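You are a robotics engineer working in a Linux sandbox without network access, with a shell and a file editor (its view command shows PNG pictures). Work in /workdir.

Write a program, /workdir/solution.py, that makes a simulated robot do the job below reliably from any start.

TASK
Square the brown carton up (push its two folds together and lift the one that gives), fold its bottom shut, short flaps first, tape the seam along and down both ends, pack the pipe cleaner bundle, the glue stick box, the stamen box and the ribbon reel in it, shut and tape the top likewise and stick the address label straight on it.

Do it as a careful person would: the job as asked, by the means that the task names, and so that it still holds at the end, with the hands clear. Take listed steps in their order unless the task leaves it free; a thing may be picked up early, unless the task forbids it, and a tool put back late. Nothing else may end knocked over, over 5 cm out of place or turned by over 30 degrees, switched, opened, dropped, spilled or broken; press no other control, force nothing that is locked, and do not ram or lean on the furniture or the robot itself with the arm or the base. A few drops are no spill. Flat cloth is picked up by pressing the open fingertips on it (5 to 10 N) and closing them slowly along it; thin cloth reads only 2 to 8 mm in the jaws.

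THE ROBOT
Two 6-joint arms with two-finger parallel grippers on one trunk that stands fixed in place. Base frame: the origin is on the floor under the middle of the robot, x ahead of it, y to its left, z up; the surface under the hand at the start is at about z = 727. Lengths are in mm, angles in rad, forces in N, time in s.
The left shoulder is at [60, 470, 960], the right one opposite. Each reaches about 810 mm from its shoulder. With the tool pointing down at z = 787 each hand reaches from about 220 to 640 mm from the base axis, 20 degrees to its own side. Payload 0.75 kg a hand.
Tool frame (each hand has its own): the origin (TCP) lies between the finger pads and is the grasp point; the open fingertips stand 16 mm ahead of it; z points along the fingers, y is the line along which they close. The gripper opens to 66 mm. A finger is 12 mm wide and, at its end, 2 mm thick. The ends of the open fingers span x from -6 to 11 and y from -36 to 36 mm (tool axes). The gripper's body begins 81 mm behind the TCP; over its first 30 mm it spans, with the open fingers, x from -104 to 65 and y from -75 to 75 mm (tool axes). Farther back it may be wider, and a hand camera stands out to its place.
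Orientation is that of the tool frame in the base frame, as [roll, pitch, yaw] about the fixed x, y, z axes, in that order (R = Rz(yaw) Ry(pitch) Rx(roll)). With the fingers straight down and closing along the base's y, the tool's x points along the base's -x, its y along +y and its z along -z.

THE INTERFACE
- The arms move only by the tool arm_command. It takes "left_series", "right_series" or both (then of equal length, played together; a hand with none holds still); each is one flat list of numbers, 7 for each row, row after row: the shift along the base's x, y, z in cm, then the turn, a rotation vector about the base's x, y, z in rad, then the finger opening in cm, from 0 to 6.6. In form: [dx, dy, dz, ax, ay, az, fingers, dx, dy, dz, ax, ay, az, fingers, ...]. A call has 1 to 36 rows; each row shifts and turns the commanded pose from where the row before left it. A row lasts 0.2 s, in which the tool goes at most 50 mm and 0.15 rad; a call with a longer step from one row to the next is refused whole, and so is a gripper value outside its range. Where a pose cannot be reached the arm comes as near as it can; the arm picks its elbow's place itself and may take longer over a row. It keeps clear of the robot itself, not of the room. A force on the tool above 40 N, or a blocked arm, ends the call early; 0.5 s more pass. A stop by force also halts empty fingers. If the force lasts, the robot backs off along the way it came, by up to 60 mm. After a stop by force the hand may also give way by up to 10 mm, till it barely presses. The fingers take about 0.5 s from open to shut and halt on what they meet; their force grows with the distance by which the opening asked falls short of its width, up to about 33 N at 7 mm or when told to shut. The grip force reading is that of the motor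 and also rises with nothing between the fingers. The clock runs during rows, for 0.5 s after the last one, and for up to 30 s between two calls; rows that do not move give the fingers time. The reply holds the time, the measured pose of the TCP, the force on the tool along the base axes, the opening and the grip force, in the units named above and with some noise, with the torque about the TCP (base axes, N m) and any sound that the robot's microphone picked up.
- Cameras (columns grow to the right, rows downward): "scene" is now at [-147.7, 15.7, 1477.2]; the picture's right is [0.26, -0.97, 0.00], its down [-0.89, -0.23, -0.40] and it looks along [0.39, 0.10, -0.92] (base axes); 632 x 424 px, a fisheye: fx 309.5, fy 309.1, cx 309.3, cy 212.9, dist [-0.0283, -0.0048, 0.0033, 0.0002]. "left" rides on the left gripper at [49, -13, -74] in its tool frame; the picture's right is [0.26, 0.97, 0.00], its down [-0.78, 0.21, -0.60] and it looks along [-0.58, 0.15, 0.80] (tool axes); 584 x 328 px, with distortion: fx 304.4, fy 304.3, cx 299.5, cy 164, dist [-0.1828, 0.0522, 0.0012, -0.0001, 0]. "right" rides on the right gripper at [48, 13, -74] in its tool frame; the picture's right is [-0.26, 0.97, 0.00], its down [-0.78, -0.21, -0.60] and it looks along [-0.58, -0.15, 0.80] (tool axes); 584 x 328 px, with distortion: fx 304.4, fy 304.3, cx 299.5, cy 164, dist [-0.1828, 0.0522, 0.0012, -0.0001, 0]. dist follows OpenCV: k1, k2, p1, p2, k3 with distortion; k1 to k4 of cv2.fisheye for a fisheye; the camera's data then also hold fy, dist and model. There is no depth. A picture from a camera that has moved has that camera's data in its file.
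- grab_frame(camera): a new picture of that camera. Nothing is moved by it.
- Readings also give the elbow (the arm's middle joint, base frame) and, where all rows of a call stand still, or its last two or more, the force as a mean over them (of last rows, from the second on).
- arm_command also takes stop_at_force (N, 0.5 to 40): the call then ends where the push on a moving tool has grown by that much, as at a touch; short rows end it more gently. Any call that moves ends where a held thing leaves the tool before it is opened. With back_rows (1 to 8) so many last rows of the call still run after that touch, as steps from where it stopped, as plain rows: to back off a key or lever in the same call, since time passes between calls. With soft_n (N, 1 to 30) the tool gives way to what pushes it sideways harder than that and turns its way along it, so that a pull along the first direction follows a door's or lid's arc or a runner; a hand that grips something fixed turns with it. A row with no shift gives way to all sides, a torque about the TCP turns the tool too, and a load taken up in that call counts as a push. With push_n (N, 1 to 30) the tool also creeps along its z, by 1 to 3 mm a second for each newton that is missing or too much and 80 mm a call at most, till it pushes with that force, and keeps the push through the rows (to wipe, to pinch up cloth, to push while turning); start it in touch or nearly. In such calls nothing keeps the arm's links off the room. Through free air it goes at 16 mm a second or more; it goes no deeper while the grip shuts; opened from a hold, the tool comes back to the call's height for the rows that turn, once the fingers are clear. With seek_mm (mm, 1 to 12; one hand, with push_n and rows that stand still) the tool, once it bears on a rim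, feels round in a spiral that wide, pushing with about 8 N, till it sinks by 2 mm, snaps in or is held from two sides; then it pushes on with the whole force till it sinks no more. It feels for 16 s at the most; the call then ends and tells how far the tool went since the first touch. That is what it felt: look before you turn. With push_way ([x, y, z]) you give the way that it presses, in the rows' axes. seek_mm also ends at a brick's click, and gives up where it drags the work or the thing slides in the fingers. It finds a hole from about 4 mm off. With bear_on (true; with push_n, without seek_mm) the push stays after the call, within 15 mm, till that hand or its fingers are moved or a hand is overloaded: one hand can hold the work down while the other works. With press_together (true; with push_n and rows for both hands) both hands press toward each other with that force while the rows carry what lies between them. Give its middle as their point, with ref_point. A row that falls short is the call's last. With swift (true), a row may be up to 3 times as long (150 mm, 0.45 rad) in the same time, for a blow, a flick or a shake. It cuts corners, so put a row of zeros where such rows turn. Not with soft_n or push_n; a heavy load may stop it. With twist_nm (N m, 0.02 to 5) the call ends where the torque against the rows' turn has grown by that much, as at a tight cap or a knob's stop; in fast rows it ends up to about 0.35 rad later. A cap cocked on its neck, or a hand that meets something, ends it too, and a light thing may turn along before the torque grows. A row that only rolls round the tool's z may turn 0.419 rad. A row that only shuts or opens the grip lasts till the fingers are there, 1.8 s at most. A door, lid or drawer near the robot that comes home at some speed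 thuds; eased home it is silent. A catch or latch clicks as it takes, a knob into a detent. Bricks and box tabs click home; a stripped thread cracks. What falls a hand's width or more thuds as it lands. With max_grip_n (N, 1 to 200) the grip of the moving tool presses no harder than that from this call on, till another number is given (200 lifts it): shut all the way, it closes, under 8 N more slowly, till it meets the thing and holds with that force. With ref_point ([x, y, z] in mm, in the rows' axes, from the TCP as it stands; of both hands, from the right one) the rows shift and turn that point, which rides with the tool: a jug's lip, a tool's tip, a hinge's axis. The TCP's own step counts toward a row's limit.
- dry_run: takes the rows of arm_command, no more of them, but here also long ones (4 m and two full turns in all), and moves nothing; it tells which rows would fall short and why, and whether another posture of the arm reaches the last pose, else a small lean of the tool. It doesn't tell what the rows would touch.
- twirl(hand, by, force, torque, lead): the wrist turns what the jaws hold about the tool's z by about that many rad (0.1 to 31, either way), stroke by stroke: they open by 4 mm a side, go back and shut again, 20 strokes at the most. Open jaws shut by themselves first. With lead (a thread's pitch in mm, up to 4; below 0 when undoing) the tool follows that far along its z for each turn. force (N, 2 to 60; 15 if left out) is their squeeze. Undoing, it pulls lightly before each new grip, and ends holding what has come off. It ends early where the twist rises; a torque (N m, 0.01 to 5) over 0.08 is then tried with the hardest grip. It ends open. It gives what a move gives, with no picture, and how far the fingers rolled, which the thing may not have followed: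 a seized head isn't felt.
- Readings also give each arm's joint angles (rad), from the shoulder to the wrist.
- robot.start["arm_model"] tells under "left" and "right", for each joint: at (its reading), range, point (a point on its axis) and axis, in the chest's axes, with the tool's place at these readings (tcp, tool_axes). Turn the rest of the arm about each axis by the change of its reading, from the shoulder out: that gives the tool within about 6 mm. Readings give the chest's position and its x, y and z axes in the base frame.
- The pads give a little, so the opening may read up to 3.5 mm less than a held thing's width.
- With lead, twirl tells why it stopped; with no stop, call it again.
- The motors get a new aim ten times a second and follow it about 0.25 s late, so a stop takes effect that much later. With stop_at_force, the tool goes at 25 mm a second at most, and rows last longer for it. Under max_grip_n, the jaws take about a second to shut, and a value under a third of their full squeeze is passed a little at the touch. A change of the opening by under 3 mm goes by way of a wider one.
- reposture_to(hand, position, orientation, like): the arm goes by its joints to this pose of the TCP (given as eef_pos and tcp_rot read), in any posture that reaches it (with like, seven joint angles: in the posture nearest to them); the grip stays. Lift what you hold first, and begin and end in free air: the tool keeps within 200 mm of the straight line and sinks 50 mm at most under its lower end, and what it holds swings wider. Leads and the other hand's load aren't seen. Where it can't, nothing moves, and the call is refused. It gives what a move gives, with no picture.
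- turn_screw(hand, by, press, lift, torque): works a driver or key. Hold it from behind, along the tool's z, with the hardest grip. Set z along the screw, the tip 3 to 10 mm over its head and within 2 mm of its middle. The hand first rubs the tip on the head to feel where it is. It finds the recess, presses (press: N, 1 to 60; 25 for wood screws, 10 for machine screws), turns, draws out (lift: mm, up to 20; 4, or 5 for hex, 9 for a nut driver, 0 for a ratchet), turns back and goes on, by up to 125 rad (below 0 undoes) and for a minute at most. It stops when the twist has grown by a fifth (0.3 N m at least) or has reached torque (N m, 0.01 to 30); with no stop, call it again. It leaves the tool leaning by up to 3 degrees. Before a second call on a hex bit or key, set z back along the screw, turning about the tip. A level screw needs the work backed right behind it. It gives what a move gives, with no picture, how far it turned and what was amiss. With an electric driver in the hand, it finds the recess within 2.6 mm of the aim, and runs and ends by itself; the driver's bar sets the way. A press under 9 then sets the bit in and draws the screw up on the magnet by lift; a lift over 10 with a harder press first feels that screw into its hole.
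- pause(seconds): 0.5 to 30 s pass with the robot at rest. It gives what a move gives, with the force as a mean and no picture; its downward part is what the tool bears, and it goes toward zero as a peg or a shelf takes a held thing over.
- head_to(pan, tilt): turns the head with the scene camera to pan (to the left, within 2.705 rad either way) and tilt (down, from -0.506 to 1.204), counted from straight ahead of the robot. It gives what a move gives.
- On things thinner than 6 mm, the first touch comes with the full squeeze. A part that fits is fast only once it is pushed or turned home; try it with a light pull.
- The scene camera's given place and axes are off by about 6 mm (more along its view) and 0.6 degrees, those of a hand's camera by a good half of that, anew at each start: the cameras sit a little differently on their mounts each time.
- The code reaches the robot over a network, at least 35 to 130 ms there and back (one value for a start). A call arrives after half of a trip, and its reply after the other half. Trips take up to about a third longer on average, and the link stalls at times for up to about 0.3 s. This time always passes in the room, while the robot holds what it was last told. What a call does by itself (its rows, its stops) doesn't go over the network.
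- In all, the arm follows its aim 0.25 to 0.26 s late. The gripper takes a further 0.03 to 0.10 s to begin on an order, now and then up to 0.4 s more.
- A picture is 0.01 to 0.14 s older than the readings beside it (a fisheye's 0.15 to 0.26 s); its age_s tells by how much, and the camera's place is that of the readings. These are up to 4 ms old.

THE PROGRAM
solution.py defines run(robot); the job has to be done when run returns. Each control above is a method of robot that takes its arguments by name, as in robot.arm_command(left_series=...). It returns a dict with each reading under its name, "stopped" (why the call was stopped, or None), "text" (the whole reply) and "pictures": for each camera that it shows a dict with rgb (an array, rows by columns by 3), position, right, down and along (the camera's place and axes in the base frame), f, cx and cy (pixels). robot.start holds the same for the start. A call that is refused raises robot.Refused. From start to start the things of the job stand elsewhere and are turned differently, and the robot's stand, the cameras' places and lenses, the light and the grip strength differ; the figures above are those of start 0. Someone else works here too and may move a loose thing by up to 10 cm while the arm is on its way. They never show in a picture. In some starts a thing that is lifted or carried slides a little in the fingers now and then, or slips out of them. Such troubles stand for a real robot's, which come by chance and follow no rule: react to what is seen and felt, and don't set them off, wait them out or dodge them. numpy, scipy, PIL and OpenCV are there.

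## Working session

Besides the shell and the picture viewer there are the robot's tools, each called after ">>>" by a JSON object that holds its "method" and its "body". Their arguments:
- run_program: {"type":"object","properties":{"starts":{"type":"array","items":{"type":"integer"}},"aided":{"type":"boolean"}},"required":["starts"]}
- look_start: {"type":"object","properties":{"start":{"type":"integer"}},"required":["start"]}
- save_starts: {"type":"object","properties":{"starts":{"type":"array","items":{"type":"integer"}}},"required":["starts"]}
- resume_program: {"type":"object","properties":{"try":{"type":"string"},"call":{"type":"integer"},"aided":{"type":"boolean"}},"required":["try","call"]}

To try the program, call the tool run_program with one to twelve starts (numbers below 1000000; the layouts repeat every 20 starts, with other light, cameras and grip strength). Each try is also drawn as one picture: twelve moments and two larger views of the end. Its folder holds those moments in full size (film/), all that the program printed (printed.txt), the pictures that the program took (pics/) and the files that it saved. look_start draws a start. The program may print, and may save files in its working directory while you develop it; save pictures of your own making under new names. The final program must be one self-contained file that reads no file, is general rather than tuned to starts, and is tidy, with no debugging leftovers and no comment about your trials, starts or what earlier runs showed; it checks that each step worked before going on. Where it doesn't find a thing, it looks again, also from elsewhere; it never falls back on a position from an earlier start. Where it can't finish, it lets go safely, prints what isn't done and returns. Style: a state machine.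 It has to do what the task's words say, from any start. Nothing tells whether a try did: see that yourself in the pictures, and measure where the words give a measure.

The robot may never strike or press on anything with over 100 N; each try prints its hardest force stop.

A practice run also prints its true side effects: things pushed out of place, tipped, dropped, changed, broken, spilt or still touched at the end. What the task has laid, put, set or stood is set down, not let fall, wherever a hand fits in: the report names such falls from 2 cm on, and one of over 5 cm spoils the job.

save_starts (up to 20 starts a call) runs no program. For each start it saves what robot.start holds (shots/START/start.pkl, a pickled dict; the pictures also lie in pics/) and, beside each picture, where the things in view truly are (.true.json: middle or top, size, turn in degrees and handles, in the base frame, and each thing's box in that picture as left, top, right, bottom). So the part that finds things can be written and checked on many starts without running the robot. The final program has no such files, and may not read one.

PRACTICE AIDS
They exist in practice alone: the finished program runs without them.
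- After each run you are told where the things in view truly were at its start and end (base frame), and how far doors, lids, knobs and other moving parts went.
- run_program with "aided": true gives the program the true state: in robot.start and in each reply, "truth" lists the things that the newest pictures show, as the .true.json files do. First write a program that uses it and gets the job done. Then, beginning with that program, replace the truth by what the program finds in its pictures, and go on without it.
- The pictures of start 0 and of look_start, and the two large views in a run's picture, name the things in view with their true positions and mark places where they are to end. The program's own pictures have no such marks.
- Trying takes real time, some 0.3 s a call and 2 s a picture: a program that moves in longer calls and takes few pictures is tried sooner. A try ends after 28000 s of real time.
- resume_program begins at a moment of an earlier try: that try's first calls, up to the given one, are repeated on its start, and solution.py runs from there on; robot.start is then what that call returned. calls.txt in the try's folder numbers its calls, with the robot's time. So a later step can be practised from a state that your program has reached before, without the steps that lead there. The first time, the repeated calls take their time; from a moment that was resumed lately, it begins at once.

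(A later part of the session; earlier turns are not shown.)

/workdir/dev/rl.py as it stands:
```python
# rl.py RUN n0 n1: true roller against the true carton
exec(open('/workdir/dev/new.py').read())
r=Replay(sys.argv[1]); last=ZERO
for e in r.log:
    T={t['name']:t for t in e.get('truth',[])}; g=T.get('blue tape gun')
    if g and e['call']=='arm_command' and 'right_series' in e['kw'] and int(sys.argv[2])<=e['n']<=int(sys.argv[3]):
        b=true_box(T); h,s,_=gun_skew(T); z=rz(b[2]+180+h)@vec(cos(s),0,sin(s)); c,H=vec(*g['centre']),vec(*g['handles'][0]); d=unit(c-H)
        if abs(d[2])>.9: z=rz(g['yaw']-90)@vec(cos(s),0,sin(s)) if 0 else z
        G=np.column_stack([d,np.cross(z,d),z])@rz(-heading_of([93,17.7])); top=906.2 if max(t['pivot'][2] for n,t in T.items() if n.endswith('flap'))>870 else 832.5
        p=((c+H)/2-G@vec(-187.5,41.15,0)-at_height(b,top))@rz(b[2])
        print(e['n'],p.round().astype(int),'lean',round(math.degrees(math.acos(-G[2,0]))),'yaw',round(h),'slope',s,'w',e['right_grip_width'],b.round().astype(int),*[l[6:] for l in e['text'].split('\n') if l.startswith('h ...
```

```bash
cd /workdir/dev; cat src/10_base.py src/20_rig.py
```

```text
"""Set up, tape, pack, shut and label a carton with two arms.

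The job is a state machine (class Job). Every state looks before it acts and
checks its result; one that fails is tried again a few times. Lengths are in
mm and forces in N. Joint angles are in rad, all other angles in degrees.
"""
import copy
import itertools
import math
from collections import Counter, namedtuple

import cv2
import numpy as np
from scipy.optimize import least_squares
from scipy.spatial.transform import Rotation


class Trouble(Exception):
    """A step did not work."""


class OutOfReach(Trouble):
    """An arm cannot take a pose."""


class Stopped(Trouble):
    """The robot ended a move early."""


# ---------------------------------------------------------------- geometry

X, Y, Z = np.eye(3)
ZERO = np.zeros(3)
Pose = namedtuple("Pose", "p R grip", defaults=(None,))


def vec(*values):
    return np.array(values, float)


def norm(v):
    return float(np.linalg.norm(v))


def unit(v):
    return np.asarray(v, float) / norm(v)


def sin(degrees):
    return math.sin(math.radians(degrees))


def cos(degrees):
    return math.cos(math.radians(degrees))


def rx(a):
    return np.array([[1, 0, 0], [0, cos(a), -sin(a)], [0, sin(a), cos(a)]])


def ry(a):
    return np.array([[cos(a), 0, sin(a)], [0, 1, 0], [-sin(a), 0, cos(a)]])


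def rz(a):
    return np.array([[cos(a), -sin(a), 0], [sin(a), cos(a), 0], [0, 0, 1]])


def rotvec(matrix):
    return Rotation.from_matrix(matrix).as_rotvec()


def rotmat(vector):
    return cv2.Rodrigues(np.array(vector, float))[0]


def orthogonal(columns):
    u, _, v = np.linalg.svd(np.array(columns, float).T)
    return u @ v


def heading_of(v):
    return math.degrees(math.atan2(v[1], v[0]))


def wrap(angle, period=360):
    return (angle + period / 2) % period - period / 2


def at_height(point, z):
    return vec(point[0], point[1], z)


def lattice(*ranges):
    return np.array(list(itertools.product(*ranges)), float)


def aim(heading, pitch, roll=0):
    """Tool axes for fingers that point to a heading, by pitch below level.
    With no roll the hand's camera is underneath and the jaws close sideways."""
    return rz(heading) @ ry(pitch + 90) @ rz(roll)


def reach(point, axes, grip=None, part=(0, 0, 16)):
    """The pose that brings a part of the hand, by default its tip, to a point."""
    return Pose(np.asarray(point, float) - axes @ part, axes, grip)


def carried(pose, start, end):
    """A pose that rides along with a body from one place to another."""
    turn = end.R @ start.R.T
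    return Pose(end.p + turn @ (pose.p - start.p), turn @ pose.R, pose.grip)


def shifted(pose, shift, grip=None):
    return Pose(pose.p + shift, pose.R, pose.grip if grip is None else grip)


# -------------------------------------------------------------------- arms

HANDS = ("left", "right")
SIDE = {"left": 1, "right": -1}
OPEN = 66
UPPER_ARM, FOREARM, HAND, CRANK = 305.94, 300.0, 199.8, 11.247
LONGEST = 593                    # from shoulder to wrist, with the elbow still bent enough
JOINT_RANGE = np.array([[-3.054, 3.054], [-1.815, 1.262], [0.035, 3.106],
                        [-3.054, 3.054], [-1.833, 2.199], [-3.054, 3.054]])
JOINT_STIFFNESS = vec(43, 265, 227, 78, 37, 10.4) * 1000
JOINT_FRICTION = vec(2.5, 3.7, 6, 3, 4.3, 2.7) / 1000
FRICTION_PER_SAG = vec(0, 0.52, 0.2, 0.2, 0, 0.3)
SAG_PER_LEVER = np.array([[0, 0, 0, 0], [11.6, 13, 0.6, 0], [0, 6, 2, 0],
                          [0, 0, 8, 0], [0, 0, 6.5, 0], [0, 0, 0, -3]]) / 1000
HAND_BODY = np.vstack([lattice((-26, 23), range(-75, 76, 30), (-80, -105)),
                       lattice((65,), (-22, 22), (-72, -110)),
                       lattice((-101,), (-21, 21), (-96,)), lattice((-111,), (-21, 21), (-117, -135)),
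                       lattice((-25, 25), (-28, 28), (-200,))])
FINGER = np.vstack([lattice((-5, 11), (-1, 4), (17,)), lattice((-10, 20), (1, 17), (-20,)),
                    lattice((-15, 29), (3, 27), (-50,)), lattice((-5, 29), (4, 28), (-75,))])
NOTHING = np.zeros((0, 3))


def hand_points(pose, cargo=NOTHING):
    """Points on the outside of a hand, and of what it holds."""
    finger = FINGER + Y * (OPEN if pose.grip is None else pose.grip) / 2
    finger = np.linspace(finger[:-4], finger[4:], 4).reshape(-1, 3)
    return pose.p + np.vstack([finger, finger * (1, -1, 1), HAND_BODY, cargo]) @ pose.R.T


class Arm:
    """One arm's kinematics and calibration, and what it was last told."""

    def __init__(self, name, shoulder):
        side = SIDE[name]
        self.name = name
        self.shoulder = shoulder
        self.signs = vec(-side, 1, 1, -side, 1, -side)
        self.offset = np.zeros(6)        # true joint angles less their readings
        self.mount = None                # the hand camera's pose in the tool frame
        self.readings = np.zeros(6)
        self.drive = np.zeros(6)         # the way each joint last turned, -1 to 1
        self.command, self.goal = None, Pose(ZERO, np.eye(3), OPEN)
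        self.trims = 0
        self.push = ZERO
        self.carry()

    def carry(self, cargo=NOTHING, weight=0.0, middle=ZERO, tip=(0, 0, 16)):
        """Set the load: its outline, weight and middle, and the point of it that presses."""
        self.cargo, self.weight, self.middle, self.tip = cargo, weight, middle, vec(*tip)

    @property
    def loaded(self):
        return len(self.cargo) > 0

    def chain(self, joints):
        """Joint axes, a point on each of them, and the tool's axes."""
        q = np.degrees(joints * self.signs)
        base = rz(q[0])
        elbow = self.shoulder + base @ ry(q[1] + CRANK) @ Z * UPPER_ARM
        fore = base @ ry(q[1] + q[2] - 90)
        wrist = elbow + fore[:, 0] * FOREARM
        hand = fore @ rx(q[3]) @ ry(q[4])
        axes = np.array([Z, base[:, 1], base[:, 1], fore[:, 0], hand[:, 1], hand[:, 0]])
        points = np.array([self.shoulder, self.shoulder, elbow, wrist, wrist, wrist])
        return axes * self.signs[:, None], points, hand @ rx(q[5]) @ ry(90)

    def forward(self, joints):
        _, points, tool = self.chain(joints)
        return Pose(points[-1] + tool[:, 2] * HAND, tool)

    def stretch(self, pose):
        return norm(pose.p - pose.R[:, 2] * HAND - self.shoulder)

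    def inverse(self, pose, near=None, bend=1):
        """Joint angles for a pose: nearest to near, else with the wrist bent forward (1) or back."""
        wrist = pose.p - pose.R[:, 2] * HAND - self.shoulder
        span = norm(wrist)
        if not 100 < span < UPPER_ARM + FOREARM - 1:
            raise OutOfReach(f"the {self.name} arm does not reach {pose.p.round()}")
        rise = math.acos((UPPER_ARM**2 + span**2 - FOREARM**2) / (2 * UPPER_ARM * span))
        crook = math.acos((UPPER_ARM**2 + FOREARM**2 - span**2) / (2 * UPPER_ARM * FOREARM))
        swing = heading_of(wrist)
        lift = math.degrees(math.acos(wrist[2] / span) - rise) - CRANK
        elbow = 180 - math.degrees(crook) + CRANK
        m = (rz(swing) @ ry(lift + elbow - 90)).T @ pose.R @ ry(-90)
        ways = [self.signs * [*np.radians([swing, lift, elbow]),
                              math.atan2(s * m[1, 0], -s * m[2, 0]),
                              s * math.acos(np.clip(m[0, 0], -1, 1)),
                              math.atan2(s * m[0, 1], s * m[0, 2])] for s in (bend, -bend)]
        return ways[0] if near is None else min(ways, key=lambda q: abs(q - near).max())

    def slack(self, joints):
        read = joints - self.offset
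        return min((read - JOINT_RANGE[:, 0]).min(), (JOINT_RANGE[:, 1] - read).min())

    def can_reach(self, *poses, stretch=LONGEST):
        return all(110 < self.stretch(pose) < stretch and self.slack(self.inverse(pose)) > 0.06
                   for pose in poses)

    def pose(self):
        return self.forward(self.readings + self.offset)

    def lead(self, joints, drive, push):
        """How far the soft joints have to be told beyond the angles wanted, to
        make up for their sag and friction and for the load, and to push."""
        axes, points, tool = self.chain(joints)
        links = np.array([(points[2] - points[0]) / UPPER_ARM,
                          (points[3] - points[2]) / FOREARM, tool[:, 2], tool[:, 0]])
        levers = np.outer(axes[:, 1], links[:, 0]) - np.outer(axes[:, 0], links[:, 1])
        sag = (levers * SAG_PER_LEVER).sum(1)
        friction = JOINT_FRICTION + abs(sag) * FRICTION_PER_SAG
        tcp = points[-1] + tool[:, 2] * HAND
        torque = (np.cross(axes, tcp + tool @ self.tip - points) @ push
                  + np.cross(axes, tcp + tool @ self.middle - points) @ Z * self.weight)
        return 0.85 * friction * drive - sag + torque / JOINT_STIFFNESS

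    def resync(self):
        """Work out from the readings what the arm is being told."""
        self.push, self.trims, self.goal = ZERO, 0, self.pose()._replace(grip=self.goal.grip)
        self.command = self.forward(self.readings + self.lead(self.readings, self.drive, ZERO))

    def trim(self):
        """After a move through free air, learn from what is left of the way."""
        gain = max(0.3, 0.9 / (1 + self.trims))
        now = self.pose()
        self.trims += 1
        self.command = Pose(self.command.p + gain * (now.p - self.goal.p),
                            rotmat(gain * rotvec(now.R @ self.goal.R.T)) @ self.command.R)

    def row(self, pose, joints, before, push):
        """The row of arm_command that takes the hand one step on, to a true pose."""
        self.drive = np.clip(self.drive + (joints - before) / 0.004, -1, 1)
        told = self.forward(joints - self.offset + self.lead(joints, self.drive, push))
        shift, turn = told.p - self.command.p, rotvec(told.R @ self.command.R.T)
        shift *= 49 / max(49, norm(shift))
        turn *= 0.148 / max(0.148, norm(turn))
        self.command = Pose(self.command.p + shift, rotmat(turn) @ self.command.R)
        self.goal, self.push = pose, push
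        return [float(v) for v in (*shift / 10, *turn, min(pose.grip / 10, 6.6))]

    def points(self, pose):
        """Points on the hand, on what it holds and under the forearm."""
        axes, joints, _ = self.chain(self.inverse(pose))
        forearm = np.linspace(joints[2], joints[3], 8)[2:, None] + np.outer((-28, 28), axes[1]) - 28 * Z
        return np.vstack([hand_points(pose, self.cargo), *forearm])

    def lowest(self, pose):
        return hand_points(pose, self.cargo)[:, 2].min()

    def leaned(self, pose):
        """A pose, leant by up to 12 degrees about its tip if it is at the edge of reach."""
        tip = pose.p + 16 * pose.R[:, 2]
        for _ in range(52):
            if self.stretch(pose) < LONGEST:
                break
            turn = rotmat(0.004 * unit(np.cross(pose.R[:, 2], tip - self.shoulder)))
            pose = reach(tip, turn @ pose.R, pose.grip)
        return pose

    def raised(self, pose, level):
        """A pose lifted till the hand is above a level, and drawn in if that is out of reach."""
        pose = shifted(pose, Z * max(0, level - self.lowest(pose)))
        while self.stretch(pose) > LONGEST:
            wrist = pose.p - pose.R[:, 2] * HAND
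            pose = shifted(pose, 4 * unit(at_height(self.shoulder + 240 * X - wrist, 0)))
        return pose

    def swing(self, start, target, count, bend):
        """Poses to a target with the wrist's joints turning evenly and the wrist on a
        straight line, raised where the hand would dip under its two ends."""
        first, last = self.inverse(start, self.readings), self.inverse(target, bend=bend)
        poses = []
        for share in np.linspace(0, 1, count + 1)[1:]:
            ends = ((1 - share, start), (share, target))
            axes = self.forward(first + share * (last - first)).R
            wrist = sum(k * (end.p - end.R[:, 2] * HAND) for k, end in ends)
            joints = self.inverse(Pose(wrist + axes[:, 2] * HAND, axes))
            joints[3:] = (first + share * (last - first))[3:]
            floor = sum(k * self.lowest(end) for k, end in ends) - 3
            while (self.lowest(pose := self.forward(joints)._replace(grip=target.grip)) < floor
                   and joints[1] > -1.5):
                joints[1] -= 0.01
            poses.append(pose)
        return poses
# ----------------------------------------------------------------- cameras

# Colours as log(red / green), log(blue / green) and log(green / the table's green).
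PALETTE = [("brown", 0.2, -0.32, 0.0), ("brown", 0.2, -0.28, -0.7), ("orange", 0.42, -0.78, -0.2),
           ("slate", -0.22, 0.21, -0.4), ("blue", -0.42, 0.34, -0.2), ("blue", -0.8, 0.42, -0.2),
           ("pale", -0.2, 0.16, 0.35), ("lilac", 0.11, 0.24, 0.1), ("pink", 0.27, 0.11, 0.1),
           ("red", 0.8, 0.1, -0.7), ("white", 0.0, 0.0, 0.5), ("dark", -0.04, 0.04, -0.6),
           ("green", -0.3, -0.15, -0.3), ("blue", -0.32, 0.26, -1.25)]


class Camera:
    """A picture with the place and the lens of the camera that took it."""

    def __init__(self, picture):
        self.p = vec(*picture["position"])
        self.R = orthogonal([picture["right"], picture["down"], picture["along"]])
        self.given = Pose(self.p, self.R)
        self.focal = vec(picture["f"], picture["fy"])
        self.centre = vec(picture["cx"], picture["cy"])
        self.lens = vec(*picture["dist"])
        self.fisheye = picture["model"] == "fisheye"
        self.rgb = np.asarray(picture["rgb"], np.float32)
        self.clear = np.ones(self.rgb.shape[:2], np.float32)   # 0 where the robot is in the way
        smooth = cv2.GaussianBlur(self.rgb, (0, 0), 0.7)
        logs = np.log(smooth + 8)
        tint = np.dstack([logs[..., 0] - logs[..., 1], logs[..., 2] - logs[..., 1], logs[..., 1]])
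        brown = (abs(tint[..., 0] - 0.2) < 0.13) & (abs(tint[..., 1] + 0.32) < 0.14)
        usual = np.median(tint[brown], axis=0) if brown.mean() > 0.03 else vec(0.2, -0.32, 4.9)
        self.tint = (tint - usual + PALETTE[0][1:]).astype(np.float32)
        self.slopes = np.dstack(np.gradient(smooth[..., ::2], axis=(1, 0))) * 105 / math.exp(usual[2])
        self.classes = np.argmin([((self.tint - entry[1:]) ** 2) @ (1, 1, 0.03)
                                  for entry in PALETTE], axis=0)

    def colour(self, names):
        """1 where the picture has one of these colours, else 0."""
        return np.float32([entry[0] in names.split() for entry in PALETTE])[self.classes] * self.clear

    def placed(self, position, axes):
        other = copy.copy(self)
        other.p, other.R = position, axes
        return other

    def project(self, points):
        v = (np.asarray(points, float) - self.p) @ self.R
        k = self.lens
        if self.fisheye:
            r = np.hypot(v[..., 0], v[..., 1]) + 1e-9
            t = np.arctan2(r, v[..., 2])
            flat = v[..., :2] * (t * np.polyval([*k[::-1], 1], t * t) / r)[..., None]
        else:
            depth = np.maximum(v[..., 2], 0.3 * np.hypot(v[..., 0], v[..., 1]) + 1e-9)
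            x, y = v[..., 0] / depth, v[..., 1] / depth
            r2 = x * x + y * y
            scale = 1 + r2 * (k[0] + r2 * (k[1] + r2 * k[4]))
            flat = np.stack([x * scale + 2 * k[2] * x * y + k[3] * (r2 + 2 * x * x),
                             y * scale + 2 * k[3] * x * y + k[2] * (r2 + 2 * y * y)], -1)
        return flat * self.focal + self.centre

    def hide(self, corners):
        """Mark what a convex body covers in the picture."""
        points = np.linspace(corners[:, None], corners[None], 7).reshape(-1, 3)
        v = (points - self.p) @ self.R
        points = points[v[:, 2] > 0.45 * np.hypot(v[:, 0], v[:, 1])]
        if len(points):
            hull = cv2.convexHull(self.project(points).astype(np.int32))
            cv2.fillConvexPoly(self.clear, hull, 0)
            cv2.polylines(self.clear, [hull], True, 0, 3 if self.fisheye else 21)


def sample(image, pixels):
    """The image's values at any array of pixel positions; zero outside it."""
    pixels = np.asarray(pixels, np.float32)
    count = pixels[..., 0].size
    grid = np.resize(pixels, (count // 1024 + 1, min(count, 1024), 2))
    values = cv2.remap(image, grid, None, cv2.INTER_LINEAR)
    return values.reshape(-1, *image.shape[2:])[:count].reshape(*pixels.shape[:-1],
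                                                                *image.shape[2:])


# ------------------------------------------------------------------- robot

PLATFORM = lattice((-100, 176), (-610, 610), (770, 828))          # the slab that the arms stand on
BALL = np.array([unit(v) for v in itertools.product((-1, 0, 1), repeat=3) if sum(map(abs, v)) % 2])


class Rig:
    """The robot, moved by where its hands truly are."""

    def __init__(self, robot):
        self.robot = robot
        self.reply = robot.start
        self.heard = []
        self.scene_shift, self.scene_turn = ZERO, np.eye(3)
        chest = vec(*self.reply["chest position"]).round()
        self.arms = {hand: Arm(hand, chest + (60, 470 * SIDE[hand], 0)) for hand in HANDS}
        self.take(self.reply)
        for hand, arm in self.arms.items():
            arm.resync()
            camera = Camera(robot.start["pictures"][hand])
            arm.mount = Pose((camera.p - arm.goal.p) @ arm.goal.R, arm.goal.R.T @ camera.R)

    def take(self, reply):
        self.reply = reply
        for hand, arm in self.arms.items():
            arm.readings = np.delete(vec(*reply[hand + "_joint angles"]), 2)
        for line in reply.get("text", "").splitlines():
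            if line.startswith("heard:"):
                self.heard += line[6:].replace(",", " ").split()

    def width(self, hand):
        return self.reply[hand + "_grip_width"]

    def miss(self, hand):
        """From where a hand's tip was sent to where it is."""
        arm = self.arms[hand]
        now = arm.pose()
        return now.p - arm.goal.p + (now.R - arm.goal.R) @ arm.tip

    def move(self, paths, step=35, turn=0.11, rows=1, hold=0, push=None, trim=False, **options):
        """Lead hands through poses on straight lines, by step mm and turn rad a row
        at most. push gives the force that a hand builds up on the way."""
        paths = {hand: [way] if isinstance(way, Pose) else way for hand, way in paths.items()}
        steps = self._steps(self._divide(paths, step, turn, rows), push or {}, hold)
        for start in range(0, max(map(len, steps.values())), 36):
            series = {hand + "_series": [v for s in some[start:start + 36]
                                         for v in self.arms[hand].row(*s)]
                      for hand, some in steps.items()}
            self.take(self.robot.arm_command(**series, **options))
            if self.reply["stopped"] or "out of reach" in self.reply["text"]:
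                self._halt(paths, self.reply["stopped"] or "an arm fell short of a pose")
        if trim:
            if max(norm(self.miss(hand)) for hand in paths) > 45:
                self._halt(paths, "a hand did not get to where it was sent")
            for hand in paths:
                self.arms[hand].trim()

    def _halt(self, hands, why):
        for hand in hands:
            self.arms[hand].resync()
        raise Stopped(why)

    def _steps(self, plans, push, hold):
        """For each hand and row the pose, the joints' angles after and before it, and the
        push. Rows are put in where a joint would have to turn too fast."""
        joints = {}
        for hand, plan in plans.items():
            arm = self.arms[hand]
            way = joints[hand] = [arm.inverse(arm.goal, arm.readings)]
            for pose in plan:
                way.append(arm.inverse(pose, way[-1]))
                if arm.slack(way[-1]) < min(0.02, arm.slack(way[0])) or abs(way[-1] - way[-2]).max() > math.pi:
                    raise OutOfReach(f"the {hand} arm would run into a joint's stop")
        counts = 1 + abs(np.diff(np.hstack(list(joints.values())), axis=0)).max(1) // 0.24
        steps = {hand: [] for hand in plans}
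        for hand, plan in plans.items():
            before, way = self.arms[hand].push, joints[hand]
            forces = np.linspace(before, push.get(hand, before), len(way))[1:]
            for pose, first, last, force, count in zip(plan, way, way[1:], forces, counts):
                between = np.linspace(first, last, int(count) + 1)
                steps[hand] += [(pose, b, a, force) for a, b in zip(between, between[1:])]
            steps[hand] += [(plan[-1], way[-1], way[-1], forces[-1])] * hold
        return steps

    def _divide(self, paths, step, turn, rows):
        """One pose a row for each hand, all hands passing their n-th pose together."""
        plans = {hand: [self.arms[hand].goal] for hand in paths}
        for n in range(max(map(len, paths.values()))):
            legs = {hand: (plans[hand][-1], way[min(n, len(way) - 1)])
                    for hand, way in paths.items()}
            count = math.ceil(max(max(rows, norm(b.p - a.p) / step, norm(rotvec(b.R @ a.R.T)) / turn)
                                  for a, b in legs.values()))
            for hand, (a, b) in legs.items():
                grip = a.grip if b.grip is None else b.grip
                about = rotvec(b.R @ a.R.T)
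                plans[hand] += [Pose(a.p + k * (b.p - a.p), rotmat(k * about) @ a.R, grip)
                                for k in np.linspace(0, 1, count + 1)[1:]]
        return {hand: list(map(self.arms[hand].leaned, plan[1:])) for hand, plan in plans.items()}

    def travel(self, targets, bend=1, pace=0.125, **options):
        """Bring hands to other postures through free air."""
        arms = {hand: self.arms[hand] for hand in targets}
        count = 1
        for hand, arm in arms.items():
            way = [arm.goal] + arm.swing(arm.goal, targets[hand], 8, bend)
            for a, b in zip(way, way[1:]):
                count = max(count, 8 * norm(rotvec(b.R @ a.R.T)) / pace,
                            8 * norm(b.p - a.p) / (330 * pace))
            change = arm.inverse(targets[hand], bend=bend) - arm.readings
            count = max(count, abs(change).max() / (1.5 * pace))
        self.move({hand: arm.swing(arm.goal, targets[hand], math.ceil(count), bend)
                   for hand, arm in arms.items()}, step=48, turn=0.145, trim=True, **options)

    def lower(self, hand, pose, force=0):
        """Bring a hand down on something, slowly at the end, and press on it."""
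        self.move({hand: shifted(pose, Z * 10)}, step=16)
        self.move({hand: pose}, rows=4 + round(force / 3), push={hand: -force * Z})

    def release(self, hand, by):
        """Stop pressing, and open the jaws a little."""
        arm = self.arms[hand]
        arm.carry()
        self.move({hand: arm.goal._replace(grip=min(OPEN, self.width(hand) + by))}, hold=3,
                  push={hand: ZERO})

    def back_off(self, hand, distance):
        goal = self.arms[hand].goal
        self.move({hand: shifted(goal, -distance * goal.R[:, 2])}, step=20, push={hand: ZERO})

    def locate(self, name, camera, readings=None):
        """The camera put where it truly was when its arm had these readings."""
        if name == "scene":
            return camera.placed(camera.given.p + self.scene_shift, self.scene_turn @ camera.given.R)
        arm = self.arms[name]
        tool = arm.forward((arm.readings if readings is None else readings) + arm.offset)
        return camera.placed(tool.p + tool.R @ arm.mount.p, tool.R @ arm.mount.R)

    def picture(self, name):
        """A new picture, with the camera where it truly is and the robot masked out."""
        camera = self.locate(name, Camera(self.robot.grab_frame(camera=name)["pictures"][name]))
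        for y in np.linspace(-0.9, 0.9, 10):
            camera.hide(PLATFORM * (1, 0.1, 1) + Y * y * PLATFORM[-1, 1])
        for hand, arm in self.arms.items():
            tool = arm.pose()
            for side in (1, -1):
                finger = (FINGER + Y * self.width(hand) / 2) * (1, side, 1)
                camera.hide(tool.p + finger @ tool.R.T)
            if hand != name:
                camera.hide(tool.p + HAND_BODY @ tool.R.T)
                joints = arm.chain(arm.readings + arm.offset)[1]
                for ends in (joints[1:3], joints[2:4]):
                    camera.hide((ends[:, None] + 42 * BALL).reshape(-1, 3))
        return camera
```

```bash
cd /workdir/dev; cat src/80_job.py; cat tt.py
```

```text
# ------------------------------------------------------------------ the job

FOLDING_YAW, TAPING_YAW = 3, 44
# Poses (x, y, z, heading, pitch, roll) that show the table to the hands' cameras in many postures.
CALIBRATION_VIEWS = {
    "left": [(280, 100, 880, -105, 35, 0), (400, 100, 880, -60, 75, 90), (280, -20, 1000, -30, 35, 180),
             (280, 100, 940, -60, 90, 0), (460, 40, 940, -105, 15, -135), (460, 100, 940, -90, 15, 135),
             (280, 40, 1000, -105, 55, -135), (340, -20, 880, -30, 35, 0)],
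    "right": [(460, -360, 880, 105, 75, -45), (340, -300, 880, 90, 90, 45), (280, -300, 1000, 60, 55, 90),
              (400, -420, 940, 90, 15, 135), (460, -420, 880, 30, 35, 180), (460, -300, 940, 90, 15, -135),
              (340, -420, 1000, 60, 35, 180), (460, -300, 880, 30, 90, 90)]}
MOST_FAILURES, MOST_STEPS = 5, 120


class Job:
    """The state machine. Each state is a method that gives the name of the next one.
    After a failure it goes on with self.state, which a state may set for that case."""

    def __init__(self, robot):
        self.rig = Rig(robot)
        self.bench = Bench(self.rig)
        self.handler, self.folder = Handler(self.bench), Folder(self.bench)
        self.taper, self.labeller = Taper(self.bench), Labeller(self.bench)
        self.state = "survey"
        self.done, self.failures = Counter(), Counter()
        self.loose = list(ITEMS)
        self.to_do = ["square the carton up", "shut and tape its bottom", "pack the items",
                      "shut and tape its top", "stick the label on straight"]

    def run(self):
        for _ in range(MOST_STEPS):
            state = self.state
            if self.attempt(state, lambda: setattr(self, "state", getattr(self, state)())):
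                self.done[state] += 1
            else:
                self.failures[state] += 1
                self.let_go()
            if self.state is None or self.failures[state] >= MOST_FAILURES:
                break
        self.attempt("park", self.bench.park)
        print("Not done: " + "; ".join(self.to_do) if self.to_do else "The job is done.")

    def attempt(self, name, action, *arguments):
        try:
            action(*arguments)
        except (Trouble, self.rig.robot.Refused) as trouble:
            print(f"{name}: {trouble}")
            return False
        return True

    def let_go(self):
        """Stop pressing, put back what the hands hold, and draw them away."""
        self.attempt("let go", lambda: self.rig.move({hand: arm.goal for hand, arm in self.rig.arms.items()},
                                                     rows=4, push=RELAXED))
        for hand in HANDS:
            self.attempt("let go", self.free_hand, hand)

    def free_hand(self, hand):
        arm = self.rig.arms[hand]
        if not arm.loaded or self.rig.width(hand) < 12:
            self.rig.release(hand, 6)
        elif arm.weight < 1:
            self.handler.put_back(hand)
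        else:
            self.taper.put_back()
        self.rig.back_off(hand, 50)

    def work_place(self, yaw):
        return vec(360, np.clip(self.bench.things["mat"].place[1] + 30, -200, -155), yaw)

    def survey(self):
        """Look at the table from many postures, to learn where the hands truly are."""
        rig, bench = self.rig, self.bench
        bench.turn_head(*HEAD_POSES[0])
        scene = bench.look_for("mat", "flat carton")
        for name in ("label", *ITEMS):
            bench.spot(name, [scene])
        shots = [Shot("scene", scene, None)]
        for views in zip(*CALIBRATION_VIEWS.values()):
            rig.travel({hand: Pose(vec(*view[:3]), aim(*view[3:]), OPEN)
                        for hand, view in zip(HANDS, views)}, hold=1)
            shots += [Shot(hand, rig.picture(hand), rig.arms[hand].readings) for hand in HANDS]
        if min(calibrate(rig, shots, list(bench.things.values())).values()) < 120:
            raise Trouble("the cameras do not agree on the table")
        bench.look_for("tape gun", "label")
        self.taper.home = self.taper.see_gun()
        return "make_room"

    def clear(self, camera, zones=()):
        """Move one item that is in the zones, or that no hand could pick up beside the
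        open carton. False if none was moved."""
        opened = Carton(self.work_place(FOLDING_YAW), False, {"near": -50, "far": -50})
        work = [Block(self.work_place(yaw), (HALF_WIDTH + 8, HALF_LENGTH + 8), 900)
                for yaw in np.linspace(FOLDING_YAW, TAPING_YAW, 3)]

        def handy(item, margin=8):
            return (gap(item.footprint(), work) > 8
                    and any(self.handler.grasps(item, opened.blocks(12), margin=margin)))

        return any(self.handler.shift(item.name, camera, zones, handy)
                   for item in map(self.bench.things.get, self.loose)
                   if gap(item.footprint(), zones) < 8 or not handy(item, 2))

    def make_room(self):
        """Drag the flat carton to where both hands reach its folds."""
        camera = self.bench.look_for(*ITEMS)
        place = self.bench.see_flat(camera)
        if self.done["make_room"] > 14:
            return "square"
        drag = self.folder.plan_drag(place) if self.folder.hindrance(place) > self.done["make_room"] // 3 else None
        if self.clear(camera, squaring_room(place, dragged(place, *drag) if drag else place)):
            return "make_room"
        if drag:
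            self.folder.drag(place, *drag)
            return "make_room"
        return "square"

    def square(self):
        bench = self.bench
        flat = bench.carton is None
        self.state = "make_room" if flat else "check_square"
        tube = Tube(bench.things["flat carton"].place, 2) if flat else bench.carton
        self.folder.square(tube, (0, -1, 1, -1.5, 0)[self.failures["square"]])
        bench.things.pop("flat carton", None)
        bench.carton = Tube(tube.place, 90)
        return "check_square"

    def check_square(self):
        self.folder.stand_by()
        self.bench.see_tube()
        tube = self.bench.carton
        if tube.angle < 8:
            self.bench.things["flat carton"], self.bench.carton = Thing("flat carton", tube.place), None
            return "make_room"
        return "square" if tube.angle < (75 if self.done["square"] < 3 else 68) else "stand_up"

    def see_carton(self, swing=0):
        self.folder.stand_by()
        return self.bench.see_carton(swing)

    def misplaced(self, yaw, play):
        return (abs(self.work_place(yaw) - self.bench.carton.place) > play).any()

    def place_carton(self, yaw=FOLDING_YAW, play=(26, 26, 6), swing=16):
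        """Look at the carton, and set it on the work place if it is too far off."""
        self.see_carton(swing)
        carton = self.bench.carton
        if self.misplaced(yaw, play):
            self.folder.carry(Carton(self.work_place(yaw), carton.stilts, carton.flaps), 8,
                              force=8 if carton.stilts else 10)
            self.see_carton(min(swing, 8))

    def stand_up(self):
        """Stand the squared carton up at the work place, its bottom on top. It is held
        lightly as it turns, or it would fold flat again."""
        if self.clear(self.bench.look_for(*ITEMS)):
            return "stand_up"
        self.folder.stand_by()
        self.bench.see_tube()
        place = self.work_place(FOLDING_YAW)
        if self.bench.carton.place[2] >= ASKEW:
            self.folder.carry(Tube(place - 75 * Y, 90), 32, (90, 90), offset=28)
            return "check_square"
        self.folder.carry(Carton(place, True), 55, (90, 180), rolling_force=6, offset=28)
        return "check_standing"

    def check_standing(self):
        try:
            self.see_carton()
        except Trouble:
            self.bench.carton = Tube(self.work_place(FOLDING_YAW) - 75 * Y, 90)
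            self.state = "check_square"
            raise
        self.to_do.pop(0)
        return "fold_short_flaps"

    def fold_short_flaps(self):
        self.place_carton()
        self.folder.fold_short_flaps()
        return "fold_long_flaps"

    def fold_long_flaps(self):
        self.place_carton()
        self.folder.fold_long_flaps()
        return "crease_long_flaps"

    def crease_long_flaps(self):
        self.see_carton(swing=16)
        self.folder.crease_long_flaps()
        return "turn_for_taping"

    def turn_for_taping(self):
        self.place_carton(TAPING_YAW, (16, 16, 5))
        return "fetch_gun"

    def fetch_gun(self):
        if self.failures["fetch_gun"] or "tape gun" not in self.bench.things:
            self.bench.look_for("tape gun")
        self.taper.fetch()
        return "tape"

    def tape(self):
        self.state = "check_gun"
        self.bench.see_carton(swing=8)
        self.taper.tape()
        return "return_gun"

    def return_gun(self):
        self.state = "check_gun"
        self.taper.put_back()
        return "check_gun"

    def check_gun(self):
        """The gun has to lie where it was found. If not, it is slid back there."""
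        if self.failures["check_gun"] >= MOST_FAILURES - 2:
            return "check_tape"
        if self.failures["check_gun"] or "tape gun" not in self.bench.things:
            self.bench.look_for("tape gun")
        gun, home = self.taper.see_gun(), self.taper.home
        if norm(gun.p - home.p + (gun.R - home.R) @ GUN_MIDDLE) > 32 or abs(wrap(gun.yaw - home.yaw)) > 18:
            self.taper.slide(gun)
            raise Trouble("the tape gun was not in its place")
        return "check_tape"

    def check_tape(self):
        """The tape has to lie along the whole seam and keep the flaps shut."""
        self.folder.stand_by()
        if not self.bench.see_taped():
            self.state = "turn_for_taping"
            raise Trouble("the tape does not cover the seam")
        self.to_do.pop(0)
        return "turn_over" if self.bench.carton.stilts else "stick_label"

    def turn_over(self):
        self.place_carton(swing=0)
        if self.bench.carton.place[2] >= ASKEW:
            raise Trouble("the carton stands askew")
        self.folder.carry(Carton(self.work_place(FOLDING_YAW), False), 55, (180, 0))
        return "spread_flaps"

    def spread_flaps(self):
        self.place_carton(swing=26)
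        if max(self.bench.carton.flaps[name] for name in LONG_FLAP.values()) < -38 + 4 * self.done["spread_flaps"]:
            return "pack"
        self.folder.spread_long_flaps()
        self.bench.carton.flaps.update(near=-30, far=-30)      # midway, so that the next look decides
        return "spread_flaps"

    def pack(self):
        """Pack the next item, or have the left hand bring it within the right one's reach."""
        camera = self.bench.look_for(*self.loose)
        self.bench.see_carton()
        if self.misplaced(FOLDING_YAW, (36, 36, 12)):
            self.place_carton(swing=0)
            camera = self.bench.look_for(*self.loose)
        for _ in self.loose:
            name = self.loose[0]
            grasp = next(self.handler.packing_grasps(self.bench.things[name]), None)
            if grasp:
                self.state = "check_packed"
                self.handler.pack(name, grasp)
                return "check_packed"
            if self.handler.shift(name, camera, (), lambda item: any(self.handler.packing_grasps(item, 6))):
                return "pack"
            self.loose.append(self.loose.pop(0))
        raise Trouble("cannot get any item within the right hand's reach")

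    def check_packed(self):
        if not self.handler.see_packed(self.loose[:1]):
            self.state = "pack"
            raise Trouble(f"the {self.loose[0]} is not in the carton")
        self.loose.pop(0)
        if self.loose:
            return "pack"
        self.to_do.pop(0)
        return "fold_short_flaps"

    def stick_label(self):
        self.bench.look_for("label")
        self.bench.see_carton()
        self.labeller.peel()
        self.state = "check_label"
        self.labeller.stick()
        return "check_label"

    def check_label(self):
        self.bench.park()
        self.state = "stick_label"
        if self.labeller.see_label() < 10:
            self.to_do.pop(0)
        return None


def run(robot):
    Job(robot).run()
import subprocess
exec(open('/workdir/dev/tr.py').read().split('if __name')[0])
import re
rows=[]
for d in sorted(sum((glob.glob('/workdir/runs/'+g) for g in sys.argv[1:]),[])):
    b=os.path.basename(d); r=Replay(b)
    L=subprocess.run(['python3','rl.py',b,'0','999'],capture_output=True,text=True).stdout.splitlines(); P=[]
    for l in L:
        m=re.match(r'(\d+) \[\s*(\S+)\s+(\S+)\s+(\S+?)\] lean (\S+).*\](.*)',l)
        if m: P.append((int(m[1]),*map(int,m.groups()[1:5]),m[6].replace(' ','')))
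    for a0,a,p,q in zip(P,P[1:],P[2:],P[3:]):
        if -105<p[2]<-65 and -20<q[2]<20 and q[3]<20: rows.append((p[2],b.replace('_start','/')[1:],a0[3],p[1],round(r.by[p[0]]['right_contact_force'][2]),f'{a0[5]}/{a[5]}/{p[5]}/{q[5]}'.replace('rip','r').replace(',','')))
for row in sorted(rows): print(*row,end=' | ')
```

```bash
cd /workdir/dev; ./fl 062_start46 200 10; cat rl.py; python3 rl.py 062_start46 0 999 | head -60
```

```text
-- 062_start46
#35 84s make_room: the pipe cleaner bundle is no longer where it was
#180 438s tape: the tape has torn
#195 474s check_tape: the tape does not cover the seam
#402 928s pack: the glue stick box is no longer where it was
#412 947s pack: the glue stick box is no longer where it was
#422 965s pack: the glue stick box is no longer where it was
#432 983s pack: the glue stick box is no longer where it was
# rl.py RUN n0 n1: true roller against the true carton
exec(open('/workdir/dev/new.py').read())
r=Replay(sys.argv[1]); last=ZERO
for e in r.log:
    T={t['name']:t for t in e.get('truth',[])}; g=T.get('blue tape gun')
    if g and e['call']=='arm_command' and 'right_series' in e['kw'] and int(sys.argv[2])<=e['n']<=int(sys.argv[3]):
        b=true_box(T); h,s,_=gun_skew(T); z=rz(b[2]+180+h)@vec(cos(s),0,sin(s)); c,H=vec(*g['centre']),vec(*g['handles'][0]); d=unit(c-H)
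        if abs(d[2])>.9: z=rz(g['yaw']-90)@vec(cos(s),0,sin(s)) if 0 else z
        G=np.column_stack([d,np.cross(z,d),z])@rz(-heading_of([93,17.7])); top=906.2 if max(t['pivot'][2] for n,t in T.items() if n.endswith('flap'))>870 else 832.5
        p=((c+H)/2-G@vec(-187.5,41.15,0)-at_height(b,top))@rz(b[2])
        print(e['n'],p.round().astype(int),'lean',round(math.degrees(math.acos(-G[2,0]))),'yaw',round(h),'slope',s,'w',e['right_grip_width'],b.round().astype(int),*[l[6:] for l in e['text'].split('\n') if l.startswith('heard')])
2 [  99 -275  -78] lean 90 yaw -20 slope 90 w 66.1 [ 455 -400   -6]
22 [  99 -275  -78] lean 90 yaw -20 slope 90 w 66.1 [ 455 -400   -6]
28 [  99 -275  -78] lean 90 yaw -20 slope 90 w 66.1 [ 455 -400   -6]
30 [  99 -275  -78] lean 90 yaw -20 slope 90 w 66.1 [ 455 -400   -6]
32 [-245 -279  -78] lean 90 yaw -20 slope 90 w 66.1 [ 273 -411   84]
36 [-455  -65  -78] lean 90 yaw -20 slope 90 w 66.1 [ 509 -226   84]
39 [-455  -65  -78] lean 90 yaw -20 slope 90 w 66.1 [ 509 -226   84]
41 [-245 -279  -78] lean 90 yaw -20 slope 90 w 66.1 [ 273 -411   84]
65 [-302 -298  -78] lean 90 yaw -20 slope 90 w 66.1 [ 228 -380   89]
86 [ 275 -455 -152] lean 90 yaw -20 slope 90 w 65.8 [ 266 -220   -2]
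148 [-212 -455 -152] lean 90 yaw -20 slope 90 w 65.8 [ 362 -210   44]
149 [-212 -455 -152] lean 90 yaw -20 slope 90 w 65.8 [ 362 -210   44]
151 [-212 -455 -152] lean 90 yaw -20 slope 90 w 44.0 [ 362 -210   44]
152 [-212 -455 -152] lean 90 yaw -20 slope 90 w 44.0 [ 362 -210   44]
153 [-212 -455 -152] lean 90 yaw -20 slope 90 w 44.0 [ 362 -210   44]
154 [-212 -455 -152] lean 90 yaw -20 slope 90 w 21.8 [ 362 -210   44]
155 [-179 -356 -163] lean 22 yaw 20 slope 22 w 21.8 [ 362 -210   44]
156 [-179 -355 -120] lean 22 yaw 20 slope 22 w 21.8 [ 362 -210   44]
158 [  16 -185   44] lean 3 yaw 2 slope -3 w 21.8 [ 362 -210   44]
161 [ 10 -25  44] lean 3 yaw 4 slope -3 w 21.8 [ 362 -210   44]
163 [  15 -151   44] lean 3 yaw 1 slope -3 w 21.8 [ 362 -210   44]
164 [   5 -141  -51] lean 15 yaw -1 slope -1 w 21.8 [ 362 -210   44]
165 [   0 -131  -51] lean 15 yaw -1 slope -1 w 21.8 [ 362 -210   44]
166 [  -1 -120  -51] lean 14 yaw 0 slope -1 w 21.8 [ 362 -210   44]
167 [  -2 -119  -51] lean 14 yaw 0 slope -1 w 21.8 [ 362 -210   44]
168 [  -3 -121  -51] lean 15 yaw 2 slope -1 w 21.8 [ 362 -210   44]
169 [  -1 -119  -52] lean 15 yaw -1 slope -2 w 21.8 [ 362 -210   44]
170 [  -2 -119  -52] lean 15 yaw 1 slope -1 w 21.8 [ 362 -210   44]
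171 [  -2 -120  -38] lean 15 yaw 0 slope -1 w 21.8 [ 362 -210   44]  rip
172 [   1 -120  -22] lean 15 yaw 0 slope -1 w 21.8 [ 362 -210   44]
173 [   2 -119   -6] lean 15 yaw 0 slope -1 w 21.8 [ 362 -210   44]  rip
174 [   2 -122    1] lean 15 yaw 1 slope -1 w 21.8 [ 362 -210   44]
175 [ -2 -82  23] lean 10 yaw 2 slope -1 w 21.8 [ 362 -210   44]
176 [ -5 -84  12] lean 10 yaw 0 slope -1 w 21.8 [ 362 -210   44]
177 [-8  0 12] lean 10 yaw 1 slope 0 w 21.8 [ 362 -210   44]  snap, rip
178 [-1  3 62] lean 10 yaw 2 slope -1 w 21.8 [ 362 -210   44]
180 [  -1 -194   78] lean 0 yaw 4 slope 0 w 21.8 [ 361 -210   43]  snap
181 [   8 -196   78] lean 1 yaw -3 slope -1 w 21.8 [ 361 -210   43]
184 [-170 -369 -116] lean 24 yaw 20 slope 25 w 21.8 [ 361 -210   43]
185 [-200 -456 -161] lean 74 yaw 20 slope 75 w 21.8 [ 361 -210   43]
186 [-201 -462 -154] lean 87 yaw 20 slope 87 w 21.8 [ 361 -210   43]
187 [-204 -461 -152] lean 90 yaw -20 slope 90 w 21.8 [ 361 -210   43]
188 [-204 -461 -152] lean 90 yaw -20 slope 90 w 43.7 [ 361 -210   43]
189 [-204 -461 -152] lean 90 yaw -20 slope 90 w 43.7 [ 361 -210   43]
190 [-204 -461 -152] lean 90 yaw -20 slope 90 w 43.7 [ 361 -210   43]
191 [-204 -461 -152] lean 90 yaw -20 slope 90 w 65.8 [ 361 -210   43]
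200 [-204 -461 -152] lean 90 yaw -20 slope 90 w 65.8 [ 361 -210   43]
203 [-204 -461 -152] lean 90 yaw -20 slope 90 w 65.8 [ 361 -210   43]
204 [-204 -461 -152] lean 90 yaw -20 slope 90 w 65.8 [ 361 -210   43]
206 [-204 -461 -152] lean 90 yaw -20 slope 90 w 43.7 [ 361 -210   43]
207 [-204 -461 -152] lean 90 yaw -20 slope 90 w 43.7 [ 361 -210   43]
208 [-204 -461 -152] lean 90 yaw -20 slope 90 w 43.7 [ 361 -210   43]
209 [-205 -463 -152] lean 90 yaw -20 slope 90 w 21.8 [ 361 -210   43]
210 [-172 -366 -163] lean 22 yaw 20 slope 22 w 21.8 [ 361 -210   43]
211 [-173 -363 -120] lean 21 yaw 20 slope 22 w 21.8 [ 361 -210   43]
213 [  15 -186   45] lean 3 yaw 2 slope -3 w 21.8 [ 361 -210   43]
218 [ 22 -26  44] lean 4 yaw 1 slope -4 w 21.8 [ 360 -214   43]
220 [  20 -149   44] lean 3 yaw 2 slope -3 w 21.8 [ 360 -214   43]
221 [   8 -136  -50] lean 14 yaw 1 slope -1 w 21.8 [ 360 -214   43]
222 [   3 -126  -50] lean 14 yaw 1 slope -1 w 21.8 [ 360 -214   43]
```

```bash
cd /workdir/dev; timeout 560 python3 tt.py '060_*' '061_*' '062_*'
```

```text
-96 60/37 2 1 6 //r/rr | -90 60/1 -1 8 12 //r/rr | -90 60/23 0 -1 5 //r/rr | -90 60/38 3 -7 0 ///snapr | -90 62/33 3 -6 2 ///rr | -89 60/35 0 -12 5 //r/rr | -89 61/37 -3 9 11 //r/rr | -88 60/29 1 1 4 //r/rr | -88 60/34 3 2 4 //r/rr | -88 60/35 -2 -10 6 //r/rr | -88 61/38 2 0 6 //r/rr | -88 62/40 -1 -11 6 //r/rr | -88 62/42 0 -2 3 //r/rr | -87 62/22 1 -5 5 //r/rr | -87 62/40 3 -8 3 //r/rrr | -87 62/43 0 -2 8 //r/rr | -86 60/26 0 -5 6 //r/rr | -86 60/34 2 -7 4 //r/rr | -86 61/27 3 -10 4 r///rr | -85 60/29 2 -10 5 //r/rrr | -85 60/30 2 -3 4 //r/rr | -85 60/38 3 1 3 //r/rr | -85 61/25 2 -2 7 //r/rr | -85 61/27 4 1 4 //r/rr | -85 61/36 -2 8 5 //r/rr | -85 61/37 0 -10 6 //r/rr | -85 61/38 2 -8 6 //r/rr | -85 62/22 1 -8 4 //r/rr | -85 62/43 -6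 1 11 //r/rr | -85 62/49 -1 -2 6 //r/rr | -84 60/20 0 2 5 //r/rr | -84 60/28 -2 15 8 //r/rrr | -84 61/39 -4 -11 9 //r/r | -84 61/39 -2 -2 3 //r/rr | -84 62/44 -4 2 8 //r/rr | -84 62/46 1 -5 6 ///snapr | -84 62/48 -2 5 8 //r/rr | -84 62/49 2 -11 5 r//r/rr | -83 60/20 -1 -6 7 //r/rr | -83 62/33 1 -7 4 //r/rr | -83 62/42 1 -10 5 //r/rr | -83 62/44 -1 -11 8 //r/rr | -83 62/46 2 0 7 //r/rr | -83 62/53 0 4 3 //r/rr | -82 60/1 0 -1 9 //r/rr | -82 60/28 -3 -1 8 //r/rr | -82 61/25 5 -6 5 //r/rr | -82 62/48 -5 10 10 //r/rr | -81 60/23 -1 -6 7 //r/rr | -81 60/26 1 -8 7 //r/rr | -81 61/30 0 11 5 //r/rr | -81 62/53 -1 -6 6 //r/rr | -80 61/30 -2 -3 7 //r/rr | -80 61/36 -2 -5 7 //r/rr | 
```

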